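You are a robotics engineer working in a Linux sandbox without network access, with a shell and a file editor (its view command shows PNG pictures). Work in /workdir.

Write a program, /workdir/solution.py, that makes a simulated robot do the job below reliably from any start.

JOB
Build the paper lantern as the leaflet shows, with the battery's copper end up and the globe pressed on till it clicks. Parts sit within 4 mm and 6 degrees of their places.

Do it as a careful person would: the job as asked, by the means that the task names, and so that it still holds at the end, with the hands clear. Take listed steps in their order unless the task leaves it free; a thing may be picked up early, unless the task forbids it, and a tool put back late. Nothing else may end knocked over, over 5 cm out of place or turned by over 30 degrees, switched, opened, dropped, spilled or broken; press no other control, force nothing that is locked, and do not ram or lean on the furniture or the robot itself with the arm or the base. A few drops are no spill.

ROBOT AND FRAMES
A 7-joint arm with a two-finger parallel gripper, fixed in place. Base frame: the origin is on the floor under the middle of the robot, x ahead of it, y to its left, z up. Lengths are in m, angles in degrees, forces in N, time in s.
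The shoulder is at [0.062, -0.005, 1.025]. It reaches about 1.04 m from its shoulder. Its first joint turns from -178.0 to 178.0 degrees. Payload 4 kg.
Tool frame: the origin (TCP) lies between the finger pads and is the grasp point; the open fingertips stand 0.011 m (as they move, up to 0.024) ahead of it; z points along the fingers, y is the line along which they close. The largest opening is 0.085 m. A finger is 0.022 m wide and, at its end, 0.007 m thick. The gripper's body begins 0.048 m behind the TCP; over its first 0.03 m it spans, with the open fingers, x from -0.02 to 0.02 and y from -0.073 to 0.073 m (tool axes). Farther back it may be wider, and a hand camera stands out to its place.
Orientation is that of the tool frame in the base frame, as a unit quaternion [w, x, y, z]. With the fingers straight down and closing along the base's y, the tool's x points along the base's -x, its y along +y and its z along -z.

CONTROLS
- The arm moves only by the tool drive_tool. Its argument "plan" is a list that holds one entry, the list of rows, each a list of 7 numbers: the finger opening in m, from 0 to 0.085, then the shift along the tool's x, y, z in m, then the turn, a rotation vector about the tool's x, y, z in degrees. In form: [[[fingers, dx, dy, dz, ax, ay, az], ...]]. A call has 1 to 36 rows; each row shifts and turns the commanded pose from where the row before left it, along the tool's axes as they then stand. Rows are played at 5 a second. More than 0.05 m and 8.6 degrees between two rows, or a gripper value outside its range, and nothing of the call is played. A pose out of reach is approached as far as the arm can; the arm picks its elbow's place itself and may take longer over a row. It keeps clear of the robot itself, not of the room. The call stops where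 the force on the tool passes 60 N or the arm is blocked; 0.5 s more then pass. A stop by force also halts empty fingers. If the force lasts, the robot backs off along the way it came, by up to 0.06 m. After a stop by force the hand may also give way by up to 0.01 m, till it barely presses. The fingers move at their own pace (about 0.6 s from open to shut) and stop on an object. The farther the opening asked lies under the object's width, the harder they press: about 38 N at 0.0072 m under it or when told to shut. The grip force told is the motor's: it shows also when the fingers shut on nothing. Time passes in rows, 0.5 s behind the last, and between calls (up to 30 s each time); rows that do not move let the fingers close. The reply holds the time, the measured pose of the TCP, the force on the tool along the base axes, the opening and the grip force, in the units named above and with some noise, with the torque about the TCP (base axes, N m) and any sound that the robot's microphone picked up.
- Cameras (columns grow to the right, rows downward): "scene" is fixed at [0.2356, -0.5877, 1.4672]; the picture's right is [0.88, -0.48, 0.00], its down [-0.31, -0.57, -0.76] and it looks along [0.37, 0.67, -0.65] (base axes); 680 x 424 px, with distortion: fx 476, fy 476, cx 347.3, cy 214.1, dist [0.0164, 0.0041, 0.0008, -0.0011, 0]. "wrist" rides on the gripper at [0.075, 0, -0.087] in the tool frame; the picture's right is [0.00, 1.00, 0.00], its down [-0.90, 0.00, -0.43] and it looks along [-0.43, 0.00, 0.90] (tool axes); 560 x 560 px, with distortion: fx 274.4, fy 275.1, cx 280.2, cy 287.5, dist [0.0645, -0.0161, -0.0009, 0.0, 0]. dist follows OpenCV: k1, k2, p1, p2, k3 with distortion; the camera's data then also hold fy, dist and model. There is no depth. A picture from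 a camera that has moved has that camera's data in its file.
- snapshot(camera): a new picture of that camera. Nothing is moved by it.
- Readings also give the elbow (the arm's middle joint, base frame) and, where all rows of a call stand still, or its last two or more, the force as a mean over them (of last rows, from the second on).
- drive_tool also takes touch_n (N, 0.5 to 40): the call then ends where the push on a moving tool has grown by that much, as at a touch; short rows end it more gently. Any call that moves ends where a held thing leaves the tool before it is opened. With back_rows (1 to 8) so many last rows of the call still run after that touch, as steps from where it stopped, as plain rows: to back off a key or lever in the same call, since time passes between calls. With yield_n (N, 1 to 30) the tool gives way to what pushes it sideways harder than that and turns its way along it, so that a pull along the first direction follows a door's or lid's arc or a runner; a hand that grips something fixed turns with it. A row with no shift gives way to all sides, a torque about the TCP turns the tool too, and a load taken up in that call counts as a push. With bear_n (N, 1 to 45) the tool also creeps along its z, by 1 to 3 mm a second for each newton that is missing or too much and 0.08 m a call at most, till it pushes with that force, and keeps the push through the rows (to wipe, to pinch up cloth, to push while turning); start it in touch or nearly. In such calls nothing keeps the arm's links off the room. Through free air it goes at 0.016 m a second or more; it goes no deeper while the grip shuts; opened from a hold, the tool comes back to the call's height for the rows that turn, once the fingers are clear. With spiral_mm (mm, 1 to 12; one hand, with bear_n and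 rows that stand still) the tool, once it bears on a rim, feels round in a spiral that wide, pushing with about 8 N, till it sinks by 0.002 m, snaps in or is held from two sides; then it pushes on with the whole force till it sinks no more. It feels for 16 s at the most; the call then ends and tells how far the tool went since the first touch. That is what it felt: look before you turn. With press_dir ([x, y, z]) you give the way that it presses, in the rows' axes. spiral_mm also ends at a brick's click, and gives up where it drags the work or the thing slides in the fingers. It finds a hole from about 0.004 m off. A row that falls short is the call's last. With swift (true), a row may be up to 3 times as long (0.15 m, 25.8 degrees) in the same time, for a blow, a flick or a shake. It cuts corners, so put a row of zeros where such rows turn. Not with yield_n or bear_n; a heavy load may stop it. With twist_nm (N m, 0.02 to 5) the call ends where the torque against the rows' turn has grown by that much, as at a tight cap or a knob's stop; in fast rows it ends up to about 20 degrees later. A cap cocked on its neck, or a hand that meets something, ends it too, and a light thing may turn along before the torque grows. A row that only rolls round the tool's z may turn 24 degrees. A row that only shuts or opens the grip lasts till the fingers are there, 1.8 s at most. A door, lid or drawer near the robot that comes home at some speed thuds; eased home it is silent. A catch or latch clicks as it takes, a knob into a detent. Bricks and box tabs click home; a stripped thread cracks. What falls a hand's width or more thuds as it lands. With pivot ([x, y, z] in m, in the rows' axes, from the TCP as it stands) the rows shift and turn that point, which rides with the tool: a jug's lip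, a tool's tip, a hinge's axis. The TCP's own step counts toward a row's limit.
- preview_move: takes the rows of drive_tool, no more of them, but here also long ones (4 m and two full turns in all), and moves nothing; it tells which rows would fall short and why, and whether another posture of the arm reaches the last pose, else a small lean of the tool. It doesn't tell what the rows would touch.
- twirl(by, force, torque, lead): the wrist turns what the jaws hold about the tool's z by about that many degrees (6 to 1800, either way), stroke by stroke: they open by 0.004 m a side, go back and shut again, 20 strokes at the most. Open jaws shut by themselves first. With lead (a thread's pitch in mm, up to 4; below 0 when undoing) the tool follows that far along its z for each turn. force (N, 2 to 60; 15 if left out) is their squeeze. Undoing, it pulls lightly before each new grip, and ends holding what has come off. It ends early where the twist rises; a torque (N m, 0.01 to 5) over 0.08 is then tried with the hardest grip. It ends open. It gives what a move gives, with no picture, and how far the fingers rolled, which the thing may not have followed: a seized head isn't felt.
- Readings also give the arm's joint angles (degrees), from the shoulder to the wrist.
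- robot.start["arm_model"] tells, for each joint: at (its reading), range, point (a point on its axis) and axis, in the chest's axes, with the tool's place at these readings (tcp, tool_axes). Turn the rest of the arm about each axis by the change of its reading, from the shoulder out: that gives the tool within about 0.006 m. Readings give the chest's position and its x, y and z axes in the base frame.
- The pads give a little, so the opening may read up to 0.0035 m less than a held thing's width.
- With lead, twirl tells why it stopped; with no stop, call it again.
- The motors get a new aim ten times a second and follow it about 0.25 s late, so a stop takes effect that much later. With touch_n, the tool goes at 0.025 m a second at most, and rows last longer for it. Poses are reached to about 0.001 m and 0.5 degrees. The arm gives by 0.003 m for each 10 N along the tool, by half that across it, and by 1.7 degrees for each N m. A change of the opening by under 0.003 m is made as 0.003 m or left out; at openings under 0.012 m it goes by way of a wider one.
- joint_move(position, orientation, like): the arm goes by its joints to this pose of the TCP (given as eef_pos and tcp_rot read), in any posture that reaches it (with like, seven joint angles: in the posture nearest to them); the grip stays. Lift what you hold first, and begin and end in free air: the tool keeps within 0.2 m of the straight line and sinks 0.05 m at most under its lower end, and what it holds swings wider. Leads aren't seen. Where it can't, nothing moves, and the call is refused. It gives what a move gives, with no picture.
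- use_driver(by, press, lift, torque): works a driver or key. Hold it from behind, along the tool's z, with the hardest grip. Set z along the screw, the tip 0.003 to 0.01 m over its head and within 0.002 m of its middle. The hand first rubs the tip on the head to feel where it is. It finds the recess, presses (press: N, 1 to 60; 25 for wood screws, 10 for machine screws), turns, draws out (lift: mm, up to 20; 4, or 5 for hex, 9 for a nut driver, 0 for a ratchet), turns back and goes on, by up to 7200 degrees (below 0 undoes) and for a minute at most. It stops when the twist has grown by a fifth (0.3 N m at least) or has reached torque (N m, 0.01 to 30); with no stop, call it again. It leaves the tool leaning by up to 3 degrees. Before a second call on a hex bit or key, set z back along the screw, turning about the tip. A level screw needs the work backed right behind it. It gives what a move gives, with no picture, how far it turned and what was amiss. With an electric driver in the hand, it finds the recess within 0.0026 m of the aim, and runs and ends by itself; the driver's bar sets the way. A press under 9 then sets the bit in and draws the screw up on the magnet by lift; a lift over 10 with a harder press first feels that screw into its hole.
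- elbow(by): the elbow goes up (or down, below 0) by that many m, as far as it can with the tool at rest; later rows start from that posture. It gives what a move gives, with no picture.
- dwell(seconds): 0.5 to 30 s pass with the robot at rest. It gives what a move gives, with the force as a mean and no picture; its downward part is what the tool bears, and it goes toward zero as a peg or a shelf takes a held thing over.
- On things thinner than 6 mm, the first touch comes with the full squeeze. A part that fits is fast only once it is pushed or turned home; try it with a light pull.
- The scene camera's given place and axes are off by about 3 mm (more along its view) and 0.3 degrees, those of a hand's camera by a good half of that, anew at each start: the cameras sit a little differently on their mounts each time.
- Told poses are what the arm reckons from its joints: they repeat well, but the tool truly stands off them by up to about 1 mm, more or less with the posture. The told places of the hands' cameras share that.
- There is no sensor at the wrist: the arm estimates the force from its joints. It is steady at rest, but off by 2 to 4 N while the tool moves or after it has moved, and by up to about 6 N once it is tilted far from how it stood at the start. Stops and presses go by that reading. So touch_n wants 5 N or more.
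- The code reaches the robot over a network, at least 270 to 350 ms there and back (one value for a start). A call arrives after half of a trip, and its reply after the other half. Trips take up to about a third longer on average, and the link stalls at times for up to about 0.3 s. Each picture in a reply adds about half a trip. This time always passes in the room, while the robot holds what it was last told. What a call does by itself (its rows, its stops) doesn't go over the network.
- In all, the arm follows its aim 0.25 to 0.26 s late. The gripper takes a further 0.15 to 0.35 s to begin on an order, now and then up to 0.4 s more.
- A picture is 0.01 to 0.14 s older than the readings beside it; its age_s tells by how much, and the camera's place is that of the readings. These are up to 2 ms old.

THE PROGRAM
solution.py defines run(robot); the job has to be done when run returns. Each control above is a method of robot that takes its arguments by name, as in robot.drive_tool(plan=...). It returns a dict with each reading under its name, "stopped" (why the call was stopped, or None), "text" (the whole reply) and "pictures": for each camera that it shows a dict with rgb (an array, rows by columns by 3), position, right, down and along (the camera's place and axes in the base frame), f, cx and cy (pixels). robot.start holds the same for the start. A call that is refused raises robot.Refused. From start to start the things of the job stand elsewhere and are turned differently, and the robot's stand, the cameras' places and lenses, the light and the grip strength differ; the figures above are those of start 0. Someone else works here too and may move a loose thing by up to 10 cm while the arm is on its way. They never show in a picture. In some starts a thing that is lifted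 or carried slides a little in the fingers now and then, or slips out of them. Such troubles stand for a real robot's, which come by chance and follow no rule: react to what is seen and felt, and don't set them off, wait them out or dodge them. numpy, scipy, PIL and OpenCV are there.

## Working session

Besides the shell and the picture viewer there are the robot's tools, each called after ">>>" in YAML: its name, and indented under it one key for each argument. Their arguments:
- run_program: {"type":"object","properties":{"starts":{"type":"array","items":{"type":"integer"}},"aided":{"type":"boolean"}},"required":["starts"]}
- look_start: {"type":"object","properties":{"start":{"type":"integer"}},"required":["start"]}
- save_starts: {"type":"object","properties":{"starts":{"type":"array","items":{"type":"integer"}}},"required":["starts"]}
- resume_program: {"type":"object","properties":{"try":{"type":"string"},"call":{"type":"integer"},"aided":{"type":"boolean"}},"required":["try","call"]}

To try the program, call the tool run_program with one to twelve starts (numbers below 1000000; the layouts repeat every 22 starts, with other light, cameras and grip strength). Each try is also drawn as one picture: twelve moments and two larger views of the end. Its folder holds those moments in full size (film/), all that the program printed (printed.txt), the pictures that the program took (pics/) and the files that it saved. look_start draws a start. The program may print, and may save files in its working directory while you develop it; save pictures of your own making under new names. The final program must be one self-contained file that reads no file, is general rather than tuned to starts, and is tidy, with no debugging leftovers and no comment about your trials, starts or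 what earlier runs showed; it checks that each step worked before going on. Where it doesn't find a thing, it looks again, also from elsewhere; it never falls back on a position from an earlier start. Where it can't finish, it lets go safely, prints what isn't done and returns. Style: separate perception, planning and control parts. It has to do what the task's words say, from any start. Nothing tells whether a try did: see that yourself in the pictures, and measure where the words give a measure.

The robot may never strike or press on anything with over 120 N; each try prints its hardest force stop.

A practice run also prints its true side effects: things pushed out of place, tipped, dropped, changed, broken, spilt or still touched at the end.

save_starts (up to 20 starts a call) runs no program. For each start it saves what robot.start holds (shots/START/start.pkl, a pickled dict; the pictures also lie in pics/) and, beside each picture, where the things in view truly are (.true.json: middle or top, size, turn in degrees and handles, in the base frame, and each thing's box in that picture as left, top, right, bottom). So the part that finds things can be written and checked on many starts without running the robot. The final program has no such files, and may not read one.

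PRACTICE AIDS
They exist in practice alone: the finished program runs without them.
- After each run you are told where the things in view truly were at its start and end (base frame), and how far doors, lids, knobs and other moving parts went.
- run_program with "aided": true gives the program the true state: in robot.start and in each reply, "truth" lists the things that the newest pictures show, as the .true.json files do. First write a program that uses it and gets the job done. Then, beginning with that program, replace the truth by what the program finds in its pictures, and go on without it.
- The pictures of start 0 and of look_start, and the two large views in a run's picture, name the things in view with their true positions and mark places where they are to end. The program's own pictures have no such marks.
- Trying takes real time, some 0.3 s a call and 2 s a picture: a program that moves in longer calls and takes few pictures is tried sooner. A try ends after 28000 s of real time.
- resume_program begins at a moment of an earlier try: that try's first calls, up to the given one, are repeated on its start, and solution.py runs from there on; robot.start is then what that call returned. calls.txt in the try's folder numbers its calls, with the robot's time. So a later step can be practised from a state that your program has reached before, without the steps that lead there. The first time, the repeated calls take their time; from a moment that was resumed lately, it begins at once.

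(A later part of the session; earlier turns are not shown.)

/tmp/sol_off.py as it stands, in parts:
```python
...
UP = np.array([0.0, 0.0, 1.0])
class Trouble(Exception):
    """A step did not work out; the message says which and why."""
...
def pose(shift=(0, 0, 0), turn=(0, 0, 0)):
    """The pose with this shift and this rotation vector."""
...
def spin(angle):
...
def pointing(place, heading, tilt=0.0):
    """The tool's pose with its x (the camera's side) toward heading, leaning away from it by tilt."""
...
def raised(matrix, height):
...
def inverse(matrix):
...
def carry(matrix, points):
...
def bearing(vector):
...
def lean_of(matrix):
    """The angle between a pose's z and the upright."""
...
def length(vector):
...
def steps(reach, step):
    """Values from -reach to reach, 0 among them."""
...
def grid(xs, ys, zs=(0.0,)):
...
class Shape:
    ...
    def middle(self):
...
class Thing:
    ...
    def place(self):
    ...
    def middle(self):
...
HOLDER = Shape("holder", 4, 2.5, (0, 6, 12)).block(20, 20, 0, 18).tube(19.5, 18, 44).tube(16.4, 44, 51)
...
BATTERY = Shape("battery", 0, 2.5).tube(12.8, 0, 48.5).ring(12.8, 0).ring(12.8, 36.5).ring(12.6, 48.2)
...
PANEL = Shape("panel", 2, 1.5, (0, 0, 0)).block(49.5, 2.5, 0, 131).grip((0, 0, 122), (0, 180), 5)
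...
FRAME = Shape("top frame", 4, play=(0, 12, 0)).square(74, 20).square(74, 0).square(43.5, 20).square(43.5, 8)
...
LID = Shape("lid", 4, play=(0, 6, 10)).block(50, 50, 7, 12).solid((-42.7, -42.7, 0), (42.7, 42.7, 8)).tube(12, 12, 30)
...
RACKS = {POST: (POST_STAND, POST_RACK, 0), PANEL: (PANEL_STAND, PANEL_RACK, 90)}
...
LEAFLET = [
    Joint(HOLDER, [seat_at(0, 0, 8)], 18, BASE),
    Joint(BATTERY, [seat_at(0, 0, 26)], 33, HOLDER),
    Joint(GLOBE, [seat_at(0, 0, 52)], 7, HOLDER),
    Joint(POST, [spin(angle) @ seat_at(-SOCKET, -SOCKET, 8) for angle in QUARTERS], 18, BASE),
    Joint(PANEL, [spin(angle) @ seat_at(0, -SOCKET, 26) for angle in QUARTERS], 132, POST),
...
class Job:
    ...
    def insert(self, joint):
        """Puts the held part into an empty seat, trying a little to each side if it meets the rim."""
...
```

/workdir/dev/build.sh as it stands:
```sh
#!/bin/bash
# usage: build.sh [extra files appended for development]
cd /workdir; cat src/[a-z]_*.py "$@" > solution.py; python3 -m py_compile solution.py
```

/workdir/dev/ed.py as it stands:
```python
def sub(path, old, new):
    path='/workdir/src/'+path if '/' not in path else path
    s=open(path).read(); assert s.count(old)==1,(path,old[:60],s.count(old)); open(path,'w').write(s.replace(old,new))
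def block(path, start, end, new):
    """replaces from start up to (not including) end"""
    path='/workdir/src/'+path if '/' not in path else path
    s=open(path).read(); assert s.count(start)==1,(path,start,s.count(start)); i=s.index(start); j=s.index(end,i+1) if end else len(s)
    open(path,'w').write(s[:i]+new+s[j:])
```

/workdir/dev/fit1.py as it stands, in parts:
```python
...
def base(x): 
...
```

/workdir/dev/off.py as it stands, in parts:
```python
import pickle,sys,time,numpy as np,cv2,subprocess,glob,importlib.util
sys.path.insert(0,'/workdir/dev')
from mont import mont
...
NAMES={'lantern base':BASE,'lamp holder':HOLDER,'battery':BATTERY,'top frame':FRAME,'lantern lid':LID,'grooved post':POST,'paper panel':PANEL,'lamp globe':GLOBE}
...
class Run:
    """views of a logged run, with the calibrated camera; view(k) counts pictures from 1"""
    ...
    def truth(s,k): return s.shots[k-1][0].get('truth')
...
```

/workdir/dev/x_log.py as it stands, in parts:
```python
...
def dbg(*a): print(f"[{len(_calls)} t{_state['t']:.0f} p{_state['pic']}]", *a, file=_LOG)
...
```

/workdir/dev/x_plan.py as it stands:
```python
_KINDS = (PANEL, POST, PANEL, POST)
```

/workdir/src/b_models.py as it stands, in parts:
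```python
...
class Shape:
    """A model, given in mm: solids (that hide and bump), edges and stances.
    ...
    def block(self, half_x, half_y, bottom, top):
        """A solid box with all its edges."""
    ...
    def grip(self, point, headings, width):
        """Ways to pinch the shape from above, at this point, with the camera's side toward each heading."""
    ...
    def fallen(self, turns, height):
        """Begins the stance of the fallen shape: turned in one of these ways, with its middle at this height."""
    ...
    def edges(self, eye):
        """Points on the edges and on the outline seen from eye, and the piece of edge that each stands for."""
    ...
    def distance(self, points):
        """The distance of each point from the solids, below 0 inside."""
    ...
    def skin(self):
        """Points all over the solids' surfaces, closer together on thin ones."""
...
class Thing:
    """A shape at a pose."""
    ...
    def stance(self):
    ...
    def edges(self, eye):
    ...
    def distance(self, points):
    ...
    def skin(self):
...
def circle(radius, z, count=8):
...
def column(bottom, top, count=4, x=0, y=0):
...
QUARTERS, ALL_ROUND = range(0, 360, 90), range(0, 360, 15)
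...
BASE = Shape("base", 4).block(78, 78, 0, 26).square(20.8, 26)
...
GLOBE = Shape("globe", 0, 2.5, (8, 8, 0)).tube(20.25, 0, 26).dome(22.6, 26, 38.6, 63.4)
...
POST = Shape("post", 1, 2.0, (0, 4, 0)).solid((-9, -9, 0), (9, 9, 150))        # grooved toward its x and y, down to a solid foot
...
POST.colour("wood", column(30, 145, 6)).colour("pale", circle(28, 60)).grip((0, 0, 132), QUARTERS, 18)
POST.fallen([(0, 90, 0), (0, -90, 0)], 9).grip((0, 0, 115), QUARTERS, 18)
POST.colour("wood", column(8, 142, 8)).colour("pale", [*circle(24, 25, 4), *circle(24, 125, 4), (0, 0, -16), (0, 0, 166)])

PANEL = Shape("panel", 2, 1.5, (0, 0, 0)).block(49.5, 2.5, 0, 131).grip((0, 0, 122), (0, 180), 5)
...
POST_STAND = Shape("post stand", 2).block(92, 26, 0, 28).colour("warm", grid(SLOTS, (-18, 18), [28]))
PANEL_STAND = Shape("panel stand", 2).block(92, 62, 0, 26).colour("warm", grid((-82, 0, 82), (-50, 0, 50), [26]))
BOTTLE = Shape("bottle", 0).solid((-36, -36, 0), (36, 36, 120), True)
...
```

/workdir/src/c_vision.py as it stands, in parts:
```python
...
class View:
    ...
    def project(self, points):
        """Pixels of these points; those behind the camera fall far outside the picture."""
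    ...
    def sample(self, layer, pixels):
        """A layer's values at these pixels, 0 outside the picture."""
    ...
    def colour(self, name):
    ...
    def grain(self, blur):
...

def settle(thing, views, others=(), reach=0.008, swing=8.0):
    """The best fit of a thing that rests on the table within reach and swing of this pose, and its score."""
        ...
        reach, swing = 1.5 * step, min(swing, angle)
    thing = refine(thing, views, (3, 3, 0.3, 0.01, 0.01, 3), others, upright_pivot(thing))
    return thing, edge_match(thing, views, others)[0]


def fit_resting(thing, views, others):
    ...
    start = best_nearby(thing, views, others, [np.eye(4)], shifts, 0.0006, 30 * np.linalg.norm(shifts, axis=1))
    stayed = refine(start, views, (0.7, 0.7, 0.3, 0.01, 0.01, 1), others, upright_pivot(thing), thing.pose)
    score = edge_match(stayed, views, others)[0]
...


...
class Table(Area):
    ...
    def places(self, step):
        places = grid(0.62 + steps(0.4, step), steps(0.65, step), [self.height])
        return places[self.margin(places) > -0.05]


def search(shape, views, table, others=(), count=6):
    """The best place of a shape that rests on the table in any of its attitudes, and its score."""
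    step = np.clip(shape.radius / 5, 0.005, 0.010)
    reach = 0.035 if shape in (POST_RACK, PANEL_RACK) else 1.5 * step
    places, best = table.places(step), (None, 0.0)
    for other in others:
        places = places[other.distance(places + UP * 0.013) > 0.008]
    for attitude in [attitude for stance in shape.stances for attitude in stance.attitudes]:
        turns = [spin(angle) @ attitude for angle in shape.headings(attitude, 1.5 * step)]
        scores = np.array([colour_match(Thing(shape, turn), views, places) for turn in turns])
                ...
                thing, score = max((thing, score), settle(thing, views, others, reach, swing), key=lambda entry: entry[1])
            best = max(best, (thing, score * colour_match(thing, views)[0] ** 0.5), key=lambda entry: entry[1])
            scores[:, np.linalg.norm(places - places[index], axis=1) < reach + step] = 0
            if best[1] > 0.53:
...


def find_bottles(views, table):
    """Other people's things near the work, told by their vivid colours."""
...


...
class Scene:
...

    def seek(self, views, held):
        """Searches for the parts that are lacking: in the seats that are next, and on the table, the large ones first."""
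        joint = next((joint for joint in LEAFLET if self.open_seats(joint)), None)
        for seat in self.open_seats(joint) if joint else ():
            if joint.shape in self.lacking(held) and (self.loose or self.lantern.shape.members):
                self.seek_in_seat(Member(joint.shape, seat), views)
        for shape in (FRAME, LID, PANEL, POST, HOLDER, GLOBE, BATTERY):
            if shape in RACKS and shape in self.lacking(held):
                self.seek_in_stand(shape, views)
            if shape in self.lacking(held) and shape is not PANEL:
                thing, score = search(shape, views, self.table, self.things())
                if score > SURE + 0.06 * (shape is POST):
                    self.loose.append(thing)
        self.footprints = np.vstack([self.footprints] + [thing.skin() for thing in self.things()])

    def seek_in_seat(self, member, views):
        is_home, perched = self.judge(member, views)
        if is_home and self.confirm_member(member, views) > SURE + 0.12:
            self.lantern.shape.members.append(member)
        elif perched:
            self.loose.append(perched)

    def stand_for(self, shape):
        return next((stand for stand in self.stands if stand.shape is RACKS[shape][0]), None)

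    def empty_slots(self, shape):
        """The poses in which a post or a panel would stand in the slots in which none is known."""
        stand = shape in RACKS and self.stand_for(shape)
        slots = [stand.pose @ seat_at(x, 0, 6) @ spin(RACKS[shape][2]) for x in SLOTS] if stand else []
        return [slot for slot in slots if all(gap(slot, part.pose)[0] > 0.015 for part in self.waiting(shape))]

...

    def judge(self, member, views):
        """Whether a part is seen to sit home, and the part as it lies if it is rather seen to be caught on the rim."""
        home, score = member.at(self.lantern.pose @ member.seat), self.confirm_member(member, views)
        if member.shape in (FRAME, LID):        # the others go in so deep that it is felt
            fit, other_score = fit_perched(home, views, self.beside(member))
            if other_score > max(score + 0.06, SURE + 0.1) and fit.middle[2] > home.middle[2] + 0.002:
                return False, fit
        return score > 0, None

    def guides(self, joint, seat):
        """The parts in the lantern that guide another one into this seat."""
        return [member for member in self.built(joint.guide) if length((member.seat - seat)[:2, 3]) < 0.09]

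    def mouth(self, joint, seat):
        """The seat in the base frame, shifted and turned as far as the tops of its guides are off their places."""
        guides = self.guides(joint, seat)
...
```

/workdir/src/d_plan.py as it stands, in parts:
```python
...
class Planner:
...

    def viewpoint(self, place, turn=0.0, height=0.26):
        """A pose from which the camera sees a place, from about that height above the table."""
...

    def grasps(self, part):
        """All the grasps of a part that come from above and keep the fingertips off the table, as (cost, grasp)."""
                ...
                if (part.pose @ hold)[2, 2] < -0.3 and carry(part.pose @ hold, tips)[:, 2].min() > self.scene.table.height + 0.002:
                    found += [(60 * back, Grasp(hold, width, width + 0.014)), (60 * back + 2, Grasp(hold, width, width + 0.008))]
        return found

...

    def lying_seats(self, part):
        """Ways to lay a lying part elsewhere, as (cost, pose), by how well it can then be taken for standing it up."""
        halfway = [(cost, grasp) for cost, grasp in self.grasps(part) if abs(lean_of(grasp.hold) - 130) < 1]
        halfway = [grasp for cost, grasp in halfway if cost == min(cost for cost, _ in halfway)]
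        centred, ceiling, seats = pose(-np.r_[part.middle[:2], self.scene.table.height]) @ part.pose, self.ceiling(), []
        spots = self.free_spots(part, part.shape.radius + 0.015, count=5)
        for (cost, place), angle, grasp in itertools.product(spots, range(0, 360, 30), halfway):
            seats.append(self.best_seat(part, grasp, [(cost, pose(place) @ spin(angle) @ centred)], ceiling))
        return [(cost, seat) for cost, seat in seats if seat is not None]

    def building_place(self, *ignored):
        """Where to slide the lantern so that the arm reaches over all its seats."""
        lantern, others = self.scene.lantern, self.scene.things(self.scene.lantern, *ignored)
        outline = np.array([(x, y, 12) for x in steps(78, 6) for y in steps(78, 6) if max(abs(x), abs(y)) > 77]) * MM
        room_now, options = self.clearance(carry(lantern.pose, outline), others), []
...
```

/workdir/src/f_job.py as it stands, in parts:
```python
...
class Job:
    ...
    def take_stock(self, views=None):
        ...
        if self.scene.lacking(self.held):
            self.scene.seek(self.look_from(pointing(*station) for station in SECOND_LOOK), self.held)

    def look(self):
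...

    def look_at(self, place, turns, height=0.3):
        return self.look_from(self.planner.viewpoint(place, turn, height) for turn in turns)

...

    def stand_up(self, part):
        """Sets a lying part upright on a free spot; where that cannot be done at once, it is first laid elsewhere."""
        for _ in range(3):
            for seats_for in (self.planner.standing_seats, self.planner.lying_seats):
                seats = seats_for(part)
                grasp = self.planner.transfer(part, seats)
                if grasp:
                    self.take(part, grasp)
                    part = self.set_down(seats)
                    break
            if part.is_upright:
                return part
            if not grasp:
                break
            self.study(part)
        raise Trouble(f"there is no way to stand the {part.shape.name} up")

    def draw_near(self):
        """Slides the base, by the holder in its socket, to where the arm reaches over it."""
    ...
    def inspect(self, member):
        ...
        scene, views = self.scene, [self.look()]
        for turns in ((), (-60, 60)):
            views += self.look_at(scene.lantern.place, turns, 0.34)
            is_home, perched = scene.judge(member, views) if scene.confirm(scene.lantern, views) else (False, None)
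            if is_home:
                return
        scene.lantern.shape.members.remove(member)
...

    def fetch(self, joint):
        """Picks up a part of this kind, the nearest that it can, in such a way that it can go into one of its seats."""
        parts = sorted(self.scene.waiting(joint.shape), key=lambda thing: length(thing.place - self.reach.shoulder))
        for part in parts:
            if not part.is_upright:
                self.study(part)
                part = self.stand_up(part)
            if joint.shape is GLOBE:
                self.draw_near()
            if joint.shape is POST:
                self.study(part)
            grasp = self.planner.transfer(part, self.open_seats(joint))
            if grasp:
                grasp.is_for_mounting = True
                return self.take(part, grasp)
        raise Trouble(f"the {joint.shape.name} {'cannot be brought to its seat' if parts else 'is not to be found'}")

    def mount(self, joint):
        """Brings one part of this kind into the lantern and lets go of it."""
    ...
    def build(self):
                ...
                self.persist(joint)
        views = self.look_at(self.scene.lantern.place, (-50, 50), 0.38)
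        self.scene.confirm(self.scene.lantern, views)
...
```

```bash
cd /workdir && cat > /tmp/e4.py <<'EOF'
import sys; sys.path.insert(0,'/workdir/dev')
from ed import *
sub('c_vision.py','''def find_bottles(views, table):''','''def bars_at(places, way, relief):
    """The ends of posts that lie along a way at these places: on the table, on low things, or from one to the other."""
    spans = np.linspace(0.005, POST.radius, 6)
    behind, ahead = (relief(places[:, None] + side * spans[:, None] * way) for side in (-1, 1))
    slopes = ((ahead[:, None] - behind[:, :, None]) / (spans[:, None] + spans)).reshape(len(places), -1)
    heights = np.repeat(behind, len(spans), 1) + slopes * np.repeat(spans, len(spans))
    best = np.arange(len(places)), heights.argmax(1)
    axes = way + slopes[best][:, None] * UP
    middles, axes = places + (heights[best][:, None] + 0.009) * UP, axes / np.linalg.norm(axes, axis=1, keepdims=True)
    return np.stack([middles - POST.radius * axes, middles + POST.radius * axes], 1)


def bar_match(ends, views):
    """How well both long sides of lying posts, given by their ends, lie on the views' edges."""
    total, seen = 0.0, 0.5
    lines = np.linspace(ends[:, 0], ends[:, 1], 9, axis=1)
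    for view in views:
        across = np.cross(ends[:, 1] - ends[:, 0], ends[:, 0] - view.eye)
        across /= np.linalg.norm(across, axis=1, keepdims=True)
        across *= 0.009 * (np.abs(across[:, 2:]) + np.hypot(across[:, :1], across[:, 1:2]))
        pixels = view.project(np.stack([lines - across[:, None], lines + across[:, None]]))
        normals = np.exp(-2j * np.angle((pixels[..., -1, :] - pixels[..., 0, :]) @ [1j, -1]))
        sight = view.sample(view.open_sight, pixels)
        total += ((sight * view.sample(view.grain(1.2), pixels)).mean(2) * normals).real.min(0)
        seen += sight.mean((0, 2))
    return total / seen


def search_lying_post(views, table, others, count=12):
    """The best place of a post that has fallen over, and its score."""
    places, relief = table.places(0.004), table.relief(others)
    places = places[table.margin(places) > 0]
    places = places[colour_share("warm", places + UP * (relief(places)[:, None] + 0.009), views)[0] > 0.15]
    ends = np.vstack([bars_at(places, spin(angle)[:3, 0], relief) for angle in range(0, 180, 4)])
    ends = ends[colour_share("warm", 0.8 * ends + 0.2 * ends[:, ::-1], views)[0].min(1) > 0.15]
    scores = np.concatenate([bar_match(some, views) for some in np.array_split(ends, 1 + len(ends) // 20000)])
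    best = None, 0.0
    for _ in range(min(count, len(ends))):
        foot, top = ends[scores.argmax()]
        lying = pose(foot, (0, 0, bearing(top - foot))) @ pose(turn=(0, np.degrees(np.arccos((top - foot)[2] / (2 * POST.radius))), 0))
        thing, score = settle(Thing(BAR, lying), views, others, 0.016, 4)
        if min(other.distance(thing.skin()).min() for other in others) > -0.005:
            best = max(best, (Thing(POST, thing.pose), score), key=lambda entry: entry[1])
        scores[np.linalg.norm(ends - [foot, top], axis=2).max(1) < 0.025] = -1
    return best


def find_bottles(views, table):''')
sub('c_vision.py','''        return places[self.margin(places) > -0.05]
''','''        return places[self.margin(places) > -0.05]

    def relief(self, things):
        """A function that tells how high the low things (base, stands, frame, lid) stand on the table at given points."""
        xs, ys = 0.62 + steps(0.5, 0.003), steps(0.75, 0.003)
        cells, heights = grid(xs, ys, [self.height]), np.zeros(len(xs) * len(ys))
        for thing, height in itertools.product(things, (0.012, 0.020, 0.027)):
            near = np.flatnonzero(np.linalg.norm((cells - thing.middle)[:, :2], axis=1) < 1.5 * thing.shape.radius)
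            under = near[thing.distance(cells[near] + UP * (height - 0.003)) < 0.003]
            heights[under] = np.maximum(heights[under], height)
        return lambda points: heights.reshape(len(xs), -1)[tuple(np.rint((points[..., :2] - cells[0, :2]) / 0.003).astype(int).T)].T
''')
sub('c_vision.py','''def settle(thing''','''def resting_spread(thing, shift, turn):
    """How far a resting thing may be off along and about its upright pivot's axes. A lying post may rest on anything."""
    return (shift, shift, 2, 2, 2, turn) if thing.shape in (POST, BAR) and not thing.is_upright else (shift, shift, 0.3, 0.01, 0.01, turn)


def settle(thing''')
sub('c_vision.py','(3, 3, 0.3, 0.01, 0.01, 3), others','resting_spread(thing, 3, 3), others')
sub('c_vision.py','(0.7, 0.7, 0.3, 0.01, 0.01, 1), others','resting_spread(thing, 0.7, 1), others')
sub('b_models.py','''POST.fallen([(0, 90, 0), (0, -90, 0)], 9).grip((0, 0, 115), QUARTERS, 18)
POST.colour("wood", column(8, 142, 8)).colour("pale", [*circle(24, 25, 4), *circle(24, 125, 4), (0, 0, -16), (0, 0, 166)])
''','''POST.fallen([], 9)
for _z in (115, 135, 90, 60, 35, 15):
    POST.grip((0, 0, _z), QUARTERS, 18)
BAR = Shape("post, any way round", 4, 2.0).block(9, 9, 0, 150)
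''')
EOF
python3 /tmp/e4.py
cat >> dev/off.py <<'EOF'
def scene_from(R,ks,vs):
    """the scene by the truth of these pictures; returns it and the truth of what is not upright"""
    th={}
    for tr in [R.truth(k) for k in ks]:
        for t in tr: th[t['name'],tuple(np.round(t['centre'],2))]=t
    sc=Scene(); T=Table(vs,R.base[2,3]); odd=[]
    at=lambda t: pose(np.r_[t['centre'][:2],t['foot_top_z'][0]]+R.bias,(0,0,t['yaw']))
    b=[t for t in th.values() if t['name']=='lantern base'][0]; sc.begin(T,Thing(BASE,at(b)))
    for t in th.values():
        nm=t['name']
        if 'stand' in nm: sc.stands.append(Thing(POST_STAND if 'post' in nm else PANEL_STAND,at(t)))
        elif 'bottle' in nm: sc.bottles.append(Thing(BOTTLE,at(t)))
        elif nm in NAMES and nm!='lantern base':
            if t['tilt']>15:
                odd.append(t)
                if nm=='lamp globe': sc.loose.append(Thing(GLOBE,pose(np.r_[t['centre'][:2],0.74]+R.bias,(0,0,t['yaw']))@GLOBE.stances[1].attitudes[0]))
            elif np.abs((inverse(sc.lantern.pose)@at(t))[:2,3]).max()<0.07: sc.lantern.shape.members.append(Member(NAMES[nm],inverse(sc.lantern.pose)@at(t)))
            else: sc.loose.append(Thing(NAMES[nm],at(t)))
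    sc.footprints=np.vstack([t.skin() for t in sc.things()])
    return sc,odd
EOF
cat > dev/t35.py <<'EOF'
exec(open('/workdir/dev/off.py').read())
from multiprocessing import Pool
import re
cv2.setNumThreads(1)
def job(a):
    name,k0=a; R=Run(name); k0=k0 or int(re.search(r'FIRST (\d+)',open(R.dir+'/dbg.txt').read())[1]); out=[]
    for k in (k0,k0+6):
        if k+5>len(R.shots) or (name=='023_start53' and k>k0): break
        vs=[R.view(i) for i in range(k,k+6)]; sc,odd=scene_from(R,range(k0,min(k0+12,len(R.shots))),vs); t0=time.time()
        th,score=search_lying_post(vs,sc.table,sc.things())
        o=[t for t in odd if 'post' in t['name']]
        out.append(f"{name} {k} {score:.2f} "+(f"{th.middle} lean {lean_of(th.pose):.0f}" if th else '')+f" true {[(t['centre'],t['tilt']) for t in o]} {time.time()-t0:.0f}s")
    return '\n'.join(out)
with Pool(2) as p:
    for r in p.imap(job,[('023_start49',55),('023_start50',88),('023_start52',88),('023_start53',67),('024_start56',0),('024_start57',0),('023_start48',70),('024_start54',0),('024_start55',0),('024_start58',0)]): print(r,flush=True)
EOF
python3 dev/t35.py
```

```text
023_start49 55 0.60 [0.562 0.316 0.775] lean 91 true [([0.561, 0.315, 0.776], 91)] 22s
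023_start49 61 0.56 [0.562 0.316 0.774] lean 91 true [([0.561, 0.315, 0.776], 91)] 24s
023_start50 88 0.71 [0.68  0.045 0.775] lean 90 true [([0.681, 0.042, 0.775], 90)] 16s
023_start50 94 0.71 [0.68  0.045 0.775] lean 90 true [([0.681, 0.042, 0.775], 90)] 25s
023_start52 88 0.64 [0.55  0.402 0.748] lean 90 true [([0.551, 0.402, 0.749], 90)] 8s
023_start52 94 0.64 [0.55  0.402 0.749] lean 90 true [([0.551, 0.402, 0.749], 90)] 19s
023_start53 67 0.67 [0.453 0.353 0.748] lean 91 true [([0.454, 0.353, 0.749], 90)] 10s
024_start56 23 0.62 [0.48  0.265 0.766] lean 104 true [([0.48, 0.263, 0.767], 104)] 10s
024_start56 29 0.64 [0.48  0.265 0.766] lean 103 true [([0.48, 0.263, 0.767], 104)] 22s
024_start57 29 0.68 [0.607 0.237 0.776] lean 91 true [([0.606, 0.238, 0.776], 91)] 27s
024_start57 35 0.59 [0.607 0.238 0.775] lean 91 true [([0.606, 0.238, 0.776], 91)] 33s
023_start48 70 0.38 [0.516 0.329 0.775] lean 91 true [([0.215, -0.034, 0.055], 90)] 10s
023_start48 76 0.48 [0.671 0.084 0.776] lean 91 true [([0.215, -0.034, 0.055], 90)] 23s
024_start54 23 0.55 [ 0.758 -0.157  0.749] lean 91 true [([0.239, 0.227, 0.009], 90)] 11s
024_start54 29 0.35 [0.622 0.247 0.775] lean 91 true [([0.239, 0.227, 0.009], 90)] 18s
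024_start55 21 0.39 [0.495 0.275 0.775] lean 90 true [] 11s
024_start55 27 0.43 [0.647 0.32  0.775] lean 90 true [] 14s
024_start58 22 0.52 [0.472 0.345 0.774] lean 91 true [] 6s
024_start58 28 0.52 [ 0.713 -0.089  0.748] lean 90 true [] 6s
```

```bash
cd /workdir && cat > /tmp/e5.py <<'EOF'
import sys; sys.path.insert(0,'/workdir/dev')
from ed import *
block('c_vision.py','    def seek(self, views, held):','    def stand_for(self, shape):','''    def seek(self, views, held):
        """Searches the stands and the table for the parts that are lacking, the large ones first."""
        for shape in (FRAME, LID, PANEL, POST, HOLDER, GLOBE, BATTERY):
            if shape in RACKS and shape in self.lacking(held):
                self.seek_in_stand(shape, views)
            if shape in self.lacking(held) and shape is not PANEL:
                thing, score = search(shape, views, self.table, self.things())
                if score > SURE + 0.06 * (shape is POST):
                    self.loose.append(thing)
        self.footprints = np.vstack([self.footprints] + [thing.skin() for thing in self.things()])

    def seek_fallen(self, views, held):
        """Searches for a lacking part where only a fall can have put it: in the seats that are next, or lying about."""
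        joint = next(joint for joint in LEAFLET if self.open_seats(joint))
        for seat in self.open_seats(joint):
            if joint.shape in self.lacking(held):
                self.seek_in_seat(Member(joint.shape, seat), views)
        if POST in self.lacking(held):
            post, score = search_lying_post(views, self.table, self.things())
            if score > SURE + 0.1 and self.confirm(post, views, any_way_round=True):
                self.loose.append(post)

    def seek_in_seat(self, member, views):
        score, perched = self.judge(member, views)
        if score > SURE + 0.12:
            self.lantern.shape.members.append(member)
        elif perched:
            self.loose.append(perched)

''')
block('c_vision.py','    def judge(self, member, views):','    def guides(self','''    def judge(self, member, views):
        """The score of a part in its seat (0 if it is not home), and the part as it lies if it is caught on the rim."""
        home = member.at(self.lantern.pose @ member.seat)
        sights = [view.eye - carry(home.pose, home.shape.top) for view in views]
        views = [view for view, sight in zip(views, sights) if length(sight[:2]) > 0.3 * sight[2]]     # from above, no height shows
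        if not views:
            return 0.0, None
        score = self.confirm_member(member, views)
        if member.shape in (FRAME, LID):        # the others go in so deep that it is felt
            fit, other_score = fit_perched(home, views, self.beside(member))
            if other_score > max(score + 0.06, SURE + 0.1) and fit.middle[2] > home.middle[2] + 0.002:
                return 0.0, fit
        return score, None

''')
sub('c_vision.py','''            best = max(best, (thing, score * colour_match(thing, views)[0] ** 0.5), key=lambda entry: entry[1])
''','''            if all(other.distance(thing.middle - UP * [[0], [0.5]] * (thing.middle[2] - table.height)).min() > 0 for other in others):
                best = max(best, (thing, score * colour_match(thing, views)[0] ** 0.5), key=lambda entry: entry[1])
''')
sub('f_job.py','''            self.scene.seek(self.look_from(pointing(*station) for station in SECOND_LOOK), self.held)
''','''            more = self.look_from(pointing(*station) for station in SECOND_LOOK)
            self.scene.seek(more, self.held)
            self.scene.seek_fallen(views + more, self.held)
''')
block('d_plan.py','    def viewpoint(self','    def grasps(self','''    def viewpoint(self, place, turn, height, aside):
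        """A pose in which the camera sees a place from about that height above the table, and that far aside."""
        heading = bearing(place - self.reach.shoulder) + turn
        tool = pointing((*place[:2], self.scene.table.height + height - 0.09), heading, 10 + 50 * aside)
        return self.reach.within(pose(tool[:3, 0] * [1, 1, 0] * (aside - 0.05)) @ tool, 0.04)

''')
sub('f_job.py','''    def look_at(self, place, turns, height=0.3):
        return self.look_from(self.planner.viewpoint(place, turn, height) for turn in turns)''','''    def look_at(self, place, turns, height=0.3, aside=0.0):
        return self.look_from(self.planner.viewpoint(place, turn, height, aside) for turn in turns)''')
sub('f_job.py','''        for turns in ((), (-60, 60)):
            views += self.look_at(scene.lantern.place, turns, 0.34)
            is_home, perched = scene.judge(member, views) if scene.confirm(scene.lantern, views) else (False, None)
            if is_home:
                return''','''        for turns in ((), (-80, 80)):
            views += self.look_at(scene.lantern.place, turns, 0.32, 0.1)
            score, perched = scene.judge(member, views) if scene.confirm(scene.lantern, views) else (0.0, None)
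            if score:
                return''')
sub('f_job.py','''self.look_at(self.scene.lantern.place, (-50, 50), 0.38)''','''self.look_at(self.scene.lantern.place, (-70, 70), 0.36, 0.1)''')
block('f_job.py','    def stand_up(self, part):','    def draw_near(self):','''    def stand_up(self, part):
        """Sets a lying part upright on a free spot, if need be by way of laying it elsewhere. None if there is no way."""
        for _ in range(3):
            self.study(part)
            plans = ((self.planner.transfer(part, seats), seats) for seats_for in (self.planner.standing_seats, self.planner.lying_seats)
                     for seats in [seats_for(part)])
            grasp, seats = next((plan for plan in plans if plan[0]), (None, None))
            if grasp is None:
                break
            self.take(part, grasp)
            part = self.set_down(seats)
            if part.is_upright:
                return part
        return None

''')
block('f_job.py','    def fetch(self, joint):','    def mount(self, joint):','''    def fetch(self, joint):
        """Picks up a part of this kind so that it can go into one of its seats: a fallen one first, else the nearest."""
        parts = sorted(self.scene.waiting(joint.shape), key=lambda part: (part.is_upright, length(part.place - self.reach.shoulder)))
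        for part in filter(None, (part if part.is_upright else self.stand_up(part) for part in parts)):
            if joint.shape is GLOBE:
                self.draw_near()
            if joint.shape is POST:
                self.study(part)
            grasp = self.planner.transfer(part, self.open_seats(joint))
            if grasp:
                grasp.is_for_mounting = True
                return self.take(part, grasp)
        raise Trouble(f"the {joint.shape.name} {'cannot be brought to its seat' if parts else 'is not to be found'}")

''')
EOF
python3 /tmp/e5.py
cat > dev/t36.py <<'EOF'
exec(open('/workdir/dev/off.py').read())
from multiprocessing import Pool
import re
cv2.setNumThreads(1)
def tilt(m): return f'{180-lean_of(m):.0f}'
def job(a):
    name,k0,empty=a; R=Run(name); k0=k0 or int(re.search(r'FIRST (\d+)',open(R.dir+'/dbg.txt').read())[1])
    ks=range(k0,min(k0+(6 if name=='023_start53' else 12),len(R.shots)+1)); vs=[R.view(i) for i in ks]; sc,odd=scene_from(R,ks,vs); t0=time.time()
    th,score=search_lying_post(vs,sc.table,sc.things()); out=f"{name} {score:.2f} {th.middle} {time.time()-t0:.0f}s"
    if not [t for t in odd if 'post' in t['name'] and t['centre'][2]>0.7]: return out+' (none there)'
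    sc.confirm(th,vs,True); sc.loose.append(th); Pl=Planner(Reach(R.d['start']),sc); part=th
    if empty: sc.loose=[p for p in sc.loose if p.shape is not POST or p is th]
    for _ in range(3):
        for f in (Pl.standing_seats,Pl.lying_seats):
            t0=time.time(); seats=f(part); g=Pl.transfer(part,seats); out+=f' | {f.__name__[:5]} {len(seats)} {time.time()-t0:.0f}s'
            if g: break
        if not g: return out+' FAIL'
        sc.loose.remove(part); c,seat=Pl.best_seat(part,g,seats,Pl.ceiling()); out+=f' z{g.hold[2,3]*1e3:.0f} {tilt(part.pose@g.hold)}>{tilt(seat@g.hold)} lean {lean_of(seat):.0f}'
        part=part.at(seat); sc.loose.append(part)
        if part.is_upright: return out
    return out+' FAIL'
with Pool(2) as p:
    for r in p.imap(job,eval(sys.argv[1])): print(r,flush=True)
EOF
timeout 570 python3 dev/t36.py "[('023_start49',55,0),('023_start50',88,0),('023_start52',88,0),('023_start53',67,1),('024_start56',0,0),('024_start57',0,0),('023_start48',70,0),('024_start54',0,0),('024_start58',0,0)]"
```

```text
023_start49 0.59 [0.562 0.316 0.775] 44s | stand 336 8s | lying 0 8s FAIL
023_start50 0.73 [0.68  0.045 0.775] 29s | stand 336 11s | lying 0 7s FAIL
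023_start52 0.65 [0.55  0.402 0.748] 38s | stand 336 12s z26 25>65 lean 0
023_start53 0.67 [0.453 0.353 0.748] 14s | stand 336 4s | lying 196 5s FAIL
024_start56 0.64 [0.48  0.265 0.766] 16s | stand 336 27s | lying 26 12s z33 9>9 lean 104 | stand 336 50s z43 49>55 lean 0
024_start57 0.65 [0.607 0.237 0.776] 32s | stand 336 15s | lying 41 10s z59 4>4 lean 91 | stand 336 56s z68 36>55 lean 0
023_start48 0.35 [0.516 0.332 0.775] 18s (none there)
024_start54 0.45 [ 0.758 -0.159  0.749] 28s (none there)
024_start58 0.57 [ 0.715 -0.087  0.749] 27s (none there)
```

```bash
cd /workdir && cat > /tmp/e6.py <<'EOF'
import sys; sys.path.insert(0,'/workdir/dev')
from ed import *
sub('b_models.py','POST.fallen([], 9)','POST.fallen([(0, 90, 0)], 9)')
sub('c_vision.py','for stance in shape.stances for attitude in stance.attitudes]','for stance in shape.stances if stance.spots for attitude in stance.attitudes]')
block('d_plan.py','    def lying_seats(self, part):','    def building_place(','''    def lying_seats(self, part):
        """Ways to lay a lying part elsewhere, as (cost, pose), by how well it can then be taken for standing it up."""
        table, others, firm = self.scene.table, self.scene.things(part), Area(self.scene.footprints)
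        level = part.stance.attitudes[0] @ spin(180 - bearing(part.pose[2]))        # with the same side up as now
        halfway = [(cost, grasp) for cost, grasp in self.grasps(part.at(raised(level, table.height))) if abs(lean_of(grasp.hold) - 130) < 1]
        halfway = [grasp for cost, grasp in halfway if cost < min(cost for cost, _ in halfway) + 0.001]
        spots, ceiling, seats = self.free_spots(part, min(part.shape.radius, 0.032) + 0.015, count=8), self.ceiling(), []
        for (cost, place), angle, grasp in itertools.product(spots, range(0, 360, 30), halfway):
            laid = part.at(pose(place) @ spin(angle) @ level)
            if self.clearance(laid.skin(), others) > 0.012 and firm.margin(laid.skin()).min() > -0.01:
                seats.append(self.best_seat(part, grasp, [(cost, laid.pose)], ceiling))
        return [(cost, seat) for cost, seat in seats if seat is not None]

''')
sub('d_plan.py','''                    found += [(60 * back, Grasp(hold, width, width + 0.014)), (60 * back + 2, Grasp(hold, width, width + 0.008))]''',
'''                    cost = 60 * back + 15 * abs(frame[2, 3] - part.stance.grips[0][0][2, 3])
                    found += [(cost, Grasp(hold, width, width + 0.014)), (cost + 2, Grasp(hold, width, width + 0.008))]''')
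EOF
python3 /tmp/e6.py
timeout 570 python3 dev/t36.py "[('023_start49',55,0),('023_start50',88,0),('023_start52',88,0),('023_start53',67,1),('024_start56',0,0),('024_start57',0,0)]"
```

```text
023_start49 0.59 [0.562 0.316 0.775] 51s | stand 336 7s | lying 10 7s z56 9>10 lean 90 | stand 336 17s z132 40>50 lean 0
023_start50 0.73 [0.68  0.045 0.775] 34s | stand 336 13s | lying 18 6s z115 0>0 lean 90 | stand 336 20s z124 25>65 lean 0
023_start52 0.65 [0.55  0.402 0.748] 45s | stand 336 13s z101 25>65 lean 0
023_start53 0.67 [0.453 0.353 0.748] 19s | stand 336 6s | lying 53 7s FAIL
024_start56 0.64 [0.48  0.265 0.766] 19s | stand 336 31s | lying 23 9s z35 14>2 lean 90 | stand 336 25s z132 40>50 lean 0
024_start57 0.65 [0.607 0.237 0.776] 38s | stand 336 14s | lying 28 8s z58 4>5 lean 90 | stand 336 15s z124 25>65 lean 0
```

```bash
cd /workdir && timeout 570 python3 dev/dry.py "[(n,h,0) for n in range(0,22,2) for h in (180,)]" | cut -c1-110
```

```text
0/180 span 0.62 |hol 5>5 |bat 0>0 |glo no96 0>0 60>40 slide0.06to0.558 0>0 14s
2/180 span 0.63 |hol 0>0 |bat 0>0 |glo no264 0>0 50>50 slide0.07to0.557 0>0 19s
4/180 span 0.55 |hol 0>0 |bat 0>0 |glo no216 0>0c2.9 50>50 slide0.01to0.552 0>0 12s
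6/180 span 0.65 |hol 5>5 |bat 0>0 |glo no120 0>0 50>50 slide0.11to0.563 0>0 17s
8/180 span 0.63 lack panel |hol 0>0 |bat 0>0 |glo no312 0>0 50>50 slide0.06to0.565 0>0 12s
10/180 span 0.68 lack post,panel |hol 0>0 |bat 0>0 |glo 35>65c3.2 slide0.12to0.563 0>0 5s
12/180 span 0.62 |hol 0>0 |bat 0>0 |glo no216 0>0c2.6 50>50 slide0.06to0.564 0>0 16s
14/180 span 0.61 lack post,panel |hol 0>0 |bat 10>10 |glo no120 0>0c2.5 50>50 slide0.05to0.564 0>0 11s
16/180 span 0.63 lack panel |hol 0>0 |bat 0>0 |glo no192 0>0 50>50 slide0.07to0.561 0>0 14s
18/180 span 0.70 lack post,panel |hol 0>0 |bat 5>5 |glo no120 0>0 45>55c3.3 slide0.14to0.560 0>0 17s
20/180 span 0.75 lack post,panel |hol 10>10 |bat 10>10 |glo no48 0>0 45>55c3.5 slide0.19to0.571 0>0 21s
```

```bash
cd /workdir && echo '_PLAN = [("battery", 1, 0.04, 0.25), ("post", 4, 0.04, 0.3), ("top frame", 1, 0.03, 0.3), ("lid", 1, 0.03, 0.35)]' > dev/x_plan.py
sed -i 's/_wrap(Scene, .judge., lambda r, s, m, v: None if r\[0\]/_wrap(None, "search_lying_post", lambda r, *a: f"{r[1]:.2f} {r[0] and r[0].middle}")\n&/' dev/x_log.py; dev/build.sh dev/x_log.py dev/x_plan.py dev/x_drop.py
```

```text
(no output)
```

>>> run_program:
  starts: [49,50,52,60,61,62]
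  aided: true

```text
start 49: the program ran to its end; ended at 1707 s after 688 calls; force stops 0; side effects: none; picture: runs/025_start49/film.png
truly, at the start (base frame, m): lantern base middle [0.698, 0.193, 0.753], turned -15.0 degrees; lamp holder middle [0.743, 0.03, 0.765], turned -143.0 degrees; battery middle [0.569, 0.273, 0.765], turned 48.0 degrees; grooved post middle [0.455, 0.425, 0.821], turned 106.0 degrees; paper panel middle [0.642, 0.472, 0.811], turned -7.0 degrees; grooved post middle [0.467, 0.383, 0.821], turned -164.0 degrees; paper panel middle [0.637, 0.435, 0.811], turned -7.0 degrees; grooved post middle [0.48, 0.34, 0.821], turned 106.0 degrees; paper panel middle [0.631, 0.385, 0.811], turned -7.0 degrees; grooved post middle [0.492, 0.298, 0.821], turned -164.0 degrees; paper panel middle [0.625, 0.342, 0.811], turned -7.0 degrees; top frame middle [0.739, -0.119, 0.75], turned -172.0 degrees; lantern lid middle [0.565, -0.05, 0.755], turned 89.0 degrees; lamp globe middle [0.543, 0.125, 0.763], turned -28.0 degrees; post stand middle [0.473, 0.362, 0.754], turned -74.0 degrees; panel stand middle [0.634, 0.41, 0.753], turned -97.0 degrees
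truly, at the end (base frame, m): lantern base middle [0.602, 0.156, 0.753], turned -15.0 degrees; grooved post middle [0.564, 0.223, 0.823], turned -105.0 degrees; paper panel middle [0.55, 0.171, 0.831], turned 75.0 degrees; grooved post middle [0.67, 0.194, 0.823], turned 165.0 degrees; grooved post middle [0.641, 0.088, 0.823], turned 75.0 degrees; paper panel middle [0.588, 0.103, 0.831], turned -15.0 degrees; grooved post middle [0.535, 0.118, 0.823], turned -15.0 degrees; top frame middle [0.603, 0.157, 0.899], turned 74.0 degrees; lantern lid middle [0.603, 0.157, 0.917], turned 165.0 degrees; post stand middle [0.474, 0.362, 0.754], turned -74.0 degrees; panel stand middle [0.634, 0.41, 0.753], turned -98.0 degrees; lantern leaflet middle [0.963, 0.202, 0.873], turned -84.0 degrees
The lantern is built.

start 50: the program ran to its end; ended at 1224 s after 474 calls; force stops 0; side effects: andon post2 on the floor; picture: runs/025_start50/film.png
truly, at the start (base frame, m): lantern base middle [0.703, -0.061, 0.753], turned 76.0 degrees; lamp holder middle [0.787, 0.086, 0.765], turned -106.0 degrees; battery middle [0.514, -0.031, 0.765], turned 64.0 degrees; grooved post middle [0.535, 0.25, 0.821], turned 77.0 degrees; paper panel middle [0.661, 0.271, 0.811], turned 6.0 degrees; grooved post middle [0.525, 0.207, 0.821], turned 167.0 degrees; paper panel middle [0.665, 0.233, 0.811], turned 6.0 degrees; grooved post middle [0.515, 0.164, 0.821], turned 77.0 degrees; paper panel middle [0.67, 0.183, 0.811], turned 6.0 degrees; grooved post middle [0.506, 0.121, 0.821], turned 167.0 degrees; paper panel middle [0.674, 0.14, 0.811], turned 6.0 degrees; top frame middle [0.718, -0.327, 0.75], turned -142.0 degrees; lantern lid middle [0.52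, -0.142, 0.755], turned 179.0 degrees; lamp globe middle [0.55, 0.04, 0.763], turned -15.0 degrees; post stand middle [0.52, 0.186, 0.754], turned -103.0 degrees; panel stand middle [0.667, 0.208, 0.753], turned -84.0 degrees
truly, at the end (base frame, m): lantern base middle [0.625, -0.012, 0.753], turned 54.0 degrees; lamp holder middle [0.625, -0.012, 0.773], turned 143.0 degrees; grooved post middle [0.548, -0.024, 0.823], turned -36.0 degrees; paper panel middle [0.661, 0.271, 0.811], turned 6.0 degrees; grooved post middle [0.702, -0.001, 0.823], turned 144.0 degrees; paper panel middle [0.665, 0.233, 0.811], turned 6.0 degrees; grooved post middle [0.332, -0.045, 0.009], turned -121.0 degrees; paper panel middle [0.67, 0.183, 0.811], turned 6.0 degrees; grooved post middle [0.637, -0.089, 0.823], turned 53.0 degrees; paper panel middle [0.674, 0.14, 0.811], turned 6.0 degrees; top frame middle [0.718, -0.327, 0.75], turned -142.0 degrees; lantern lid middle [0.519, -0.142, 0.755], turned -180.0 degrees; lamp globe middle [0.625, -0.012, 0.824], turned -82.0 degrees; post stand middle [0.52, 0.186, 0.754], turned -103.0 degrees; panel stand middle [0.667, 0.208, 0.753], turned -84.0 degrees
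Not finished, since the post cannot be brought to its seat. Not in place: post, panel, panel, panel, panel, top frame, lid.

start 52: the program ran to its end; ended at 382 s after 147 calls; force stops 0; side effects: none; picture: runs/025_start52/film.png
truly, at the start (base frame, m): lantern base middle [0.669, 0.153, 0.753], turned -1.0 degrees; lamp holder middle [0.5, 0.145, 0.765], turned 152.0 degrees; battery middle [0.579, 0.033, 0.765], turned -175.0 degrees; grooved post middle [0.502, 0.379, 0.821], turned 75.0 degrees; paper panel middle [0.692, 0.427, 0.811], turned -5.0 degrees; grooved post middle [0.491, 0.337, 0.821], turned 165.0 degrees; paper panel middle [0.689, 0.39, 0.811], turned -5.0 degrees; grooved post middle [0.48, 0.294, 0.821], turned 75.0 degrees; paper panel middle [0.684, 0.339, 0.811], turned -5.0 degrees; grooved post middle [0.469, 0.252, 0.821], turned 165.0 degrees; paper panel middle [0.681, 0.296, 0.811], turned -5.0 degrees; top frame middle [0.766, -0.143, 0.75], turned 76.0 degrees; lantern lid middle [0.587, -0.142, 0.755], turned 22.0 degrees; lamp globe middle [0.474, -0.02, 0.763], turned 33.0 degrees; pink conditioner bottle middle [0.48, -0.295, 0.798], turned -96.0 degrees; blue shampoo bottle middle [0.565, -0.34, 0.798], turned -85.0 degrees
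truly, at the end (base frame, m): lantern base middle [0.669, 0.153, 0.753], turned -1.0 degrees; lamp holder middle [0.67, 0.153, 0.773], turned 90.0 degrees; battery middle [0.518, 0.266, 0.753], turned 0.0 degrees; grooved post middle [0.502, 0.379, 0.821], turned 75.0 degrees; paper panel middle [0.692, 0.427, 0.811], turned -5.0 degrees; grooved post middle [0.491, 0.337, 0.821], turned 165.0 degrees; paper panel middle [0.689, 0.39, 0.811], turned -5.0 degrees; grooved post middle [0.48, 0.294, 0.821], turned 75.0 degrees; paper panel middle [0.684, 0.339, 0.811], turned -5.0 degrees; grooved post middle [0.469, 0.252, 0.821], turned 165.0 degrees; paper panel middle [0.681, 0.301, 0.811], turned -5.0 degrees; top frame middle [0.766, -0.143, 0.75], turned 76.0 degrees; lantern lid middle [0.587, -0.142, 0.755], turned 22.0 degrees; lamp globe middle [0.474, -0.02, 0.763], turned 33.0 degrees; post stand middle [0.485, 0.316, 0.754], turned -105.0 degrees
Not finished, since the battery cannot be brought to its seat. Not in place: battery, globe, post, post, post, post, panel, panel, panel, panel, top frame, lid.

start 60: the program ran to its end; ended at 391 s after 147 calls; force stops 0; side effects: none; picture: runs/025_start60/film.png
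truly, at the start (base frame, m): lantern base middle [0.69, 0.039, 0.753], turned 73.0 degrees; lamp holder middle [0.537, 0.022, 0.765], turned -168.0 degrees; battery middle [0.527, 0.089, 0.765], turned -78.0 degrees; grooved post middle [0.48, 0.288, 0.821], turned 85.0 degrees; paper panel middle [0.616, 0.32, 0.811], turned 4.0 degrees; grooved post middle [0.476, 0.244, 0.821], turned 175.0 degrees; paper panel middle [0.619, 0.283, 0.811], turned 4.0 degrees; grooved post middle [0.473, 0.2, 0.821], turned 85.0 degrees; paper panel middle [0.622, 0.232, 0.811], turned 4.0 degrees; grooved post middle [0.469, 0.156, 0.821], turned 175.0 degrees; paper panel middle [0.625, 0.188, 0.811], turned 4.0 degrees; top frame middle [0.72, -0.222, 0.75], turned -108.0 degrees; lantern lid middle [0.547, -0.151, 0.755], turned -69.0 degrees; lamp globe middle [0.434, 0.06, 0.763], turned 168.0 degrees; pink conditioner bottle middle [0.48, -0.395, 0.798], turned -96.0 degrees; blue shampoo bottle middle [0.565, -0.44, 0.798], turned -85.0 degrees
truly, at the end (base frame, m): lantern base middle [0.69, 0.039, 0.753], turned 73.0 degrees; lamp holder middle [0.69, 0.039, 0.773], turned 74.0 degrees; battery middle [0.52, 0.128, 0.753], turned -170.0 degrees; grooved post middle [0.48, 0.288, 0.821], turned 85.0 degrees; paper panel middle [0.616, 0.32, 0.811], turned 4.0 degrees; grooved post middle [0.476, 0.244, 0.821], turned 175.0 degrees; paper panel middle [0.619, 0.283, 0.811], turned 4.0 degrees; grooved post middle [0.473, 0.2, 0.821], turned 85.0 degrees; paper panel middle [0.622, 0.232, 0.811], turned 4.0 degrees; grooved post middle [0.469, 0.156, 0.821], turned 175.0 degrees; paper panel middle [0.625, 0.188, 0.811], turned 4.0 degrees; top frame middle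 [0.72, -0.222, 0.75], turned -108.0 degrees; lantern lid middle [0.547, -0.151, 0.755], turned -69.0 degrees; lamp globe middle [0.434, 0.06, 0.763], turned 168.0 degrees; post stand middle [0.474, 0.222, 0.754], turned -95.0 degrees; panel stand middle [0.62, 0.257, 0.753], turned -86.0 degrees
Not finished, since the battery cannot be brought to its seat. Not in place: battery, globe, post, post, post, post, panel, panel, panel, panel, top frame, lid.

start 61: the program ran to its end; ended at 2204 s after 918 calls; force stops 0; side effects: none; picture: runs/025_start61/film.png
truly, at the start (base frame, m): lantern base middle [0.75, -0.002, 0.753], turned 94.0 degrees; lamp holder middle [0.522, 0.034, 0.765], turned 118.0 degrees; battery middle [0.635, -0.001, 0.765], turned 14.0 degrees; grooved post middle [0.609, 0.244, 0.821], turned 80.0 degrees; paper panel middle [0.737, 0.257, 0.811], turned 5.0 degrees; grooved post middle [0.602, 0.201, 0.821], turned 170.0 degrees; paper panel middle [0.741, 0.22, 0.811], turned 5.0 degrees; grooved post middle [0.594, 0.158, 0.821], turned 80.0 degrees; paper panel middle [0.745, 0.17, 0.811], turned 5.0 degrees; grooved post middle [0.587, 0.114, 0.821], turned 170.0 degrees; paper panel middle [0.749, 0.126, 0.811], turned 5.0 degrees; top frame middle [0.735, -0.209, 0.75], turned 145.0 degrees; lantern lid middle [0.538, -0.292, 0.755], turned 136.0 degrees; lamp globe middle [0.509, -0.067, 0.763], turned -60.0 degrees; post stand middle [0.598, 0.179, 0.754], turned -100.0 degrees; panel stand middle [0.743, 0.195, 0.753], turned -85.0 degrees
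truly, at the end (base frame, m): lantern base middle [0.604, -0.03, 0.753], turned 94.0 degrees; lamp holder middle [0.605, -0.03, 0.773], turned 94.0 degrees; grooved post middle [0.663, -0.085, 0.823], turned 94.0 degrees; paper panel middle [0.599, 0.024, 0.846], turned 3.0 degrees; grooved post middle [0.551, -0.091, 0.823], turned 4.0 degrees; paper panel middle [0.607, -0.088, 0.832], turned 3.0 degrees; grooved post middle [0.543, 0.021, 0.824], turned -86.0 degrees; paper panel middle [0.546, -0.034, 0.832], turned -85.0 degrees; grooved post middle [0.658, 0.032, 0.824], turned -176.0 degrees; paper panel middle [0.66, -0.029, 0.841], turned -87.0 degrees; top frame middle [0.544, -0.262, 0.762], turned 162.0 degrees; lantern lid middle [0.537, -0.292, 0.755], turned 135.0 degrees; lamp globe middle [0.605, -0.03, 0.824], turned -91.0 degrees; post stand middle [0.598, 0.179, 0.754], turned -100.0 degrees
Not finished, since the top frame is not to be found. Not in place: top frame, lid.

start 62: the program ran to its end; ended at 975 s after 391 calls; force stops 0; side effects: none; picture: runs/025_start62/film.png
truly, at the start (base frame, m): lantern base middle [0.759, -0.027, 0.753], turned -168.0 degrees; lamp holder middle [0.561, -0.011, 0.765], turned 66.0 degrees; battery middle [0.623, -0.026, 0.765], turned -155.0 degrees; grooved post middle [0.58, 0.276, 0.821], turned 79.0 degrees; paper panel middle [0.723, 0.249, 0.811], turned -9.0 degrees; grooved post middle [0.572, 0.233, 0.821], turned 169.0 degrees; paper panel middle [0.717, 0.212, 0.811], turned -9.0 degrees; grooved post middle [0.564, 0.19, 0.821], turned 79.0 degrees; paper panel middle [0.709, 0.163, 0.811], turned -9.0 degrees; grooved post middle [0.556, 0.147, 0.821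], turned 169.0 degrees; paper panel middle [0.702, 0.119, 0.811], turned -9.0 degrees; top frame middle [0.795, -0.265, 0.75], turned 23.0 degrees; lantern lid middle [0.578, -0.257, 0.755], turned -102.0 degrees; lamp globe middle [0.579, -0.12, 0.763], turned 162.0 degrees; pink conditioner bottle middle [0.58, -0.445, 0.798], turned -96.0 degrees; blue shampoo bottle middle [0.665, -0.49, 0.798], turned -85.0 degrees
truly, at the end (base frame, m): lantern base middle [0.623, -0.026, 0.753], turned -169.0 degrees; lamp holder middle [0.623, -0.027, 0.773], turned 101.0 degrees; grooved post middle [0.569, 0.206, 0.777], turned -85.0 degrees; paper panel middle [0.723, 0.249, 0.811], turned -9.0 degrees; grooved post middle [0.666, 0.038, 0.823], turned -168.0 degrees; paper panel middle [0.717, 0.212, 0.811], turned -9.0 degrees; grooved post middle [0.558, 0.017, 0.823], turned -79.0 degrees; paper panel middle [0.709, 0.163, 0.811], turned -9.0 degrees; grooved post middle [0.58, -0.091, 0.823], turned 11.0 degrees; paper panel middle [0.702, 0.119, 0.811], turned -9.0 degrees; top frame middle [0.795, -0.265, 0.75], turned 23.0 degrees; lantern lid middle [0.578, -0.257, 0.755], turned -102.0 degrees; lamp globe middle [0.623, -0.027, 0.824], turned -145.0 degrees; post stand middle [0.568, 0.211, 0.754], turned -101.0 degrees
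Not finished, since the post cannot be brought to its seat. Not in place: post, panel, panel, panel, panel, top frame, lid.
```

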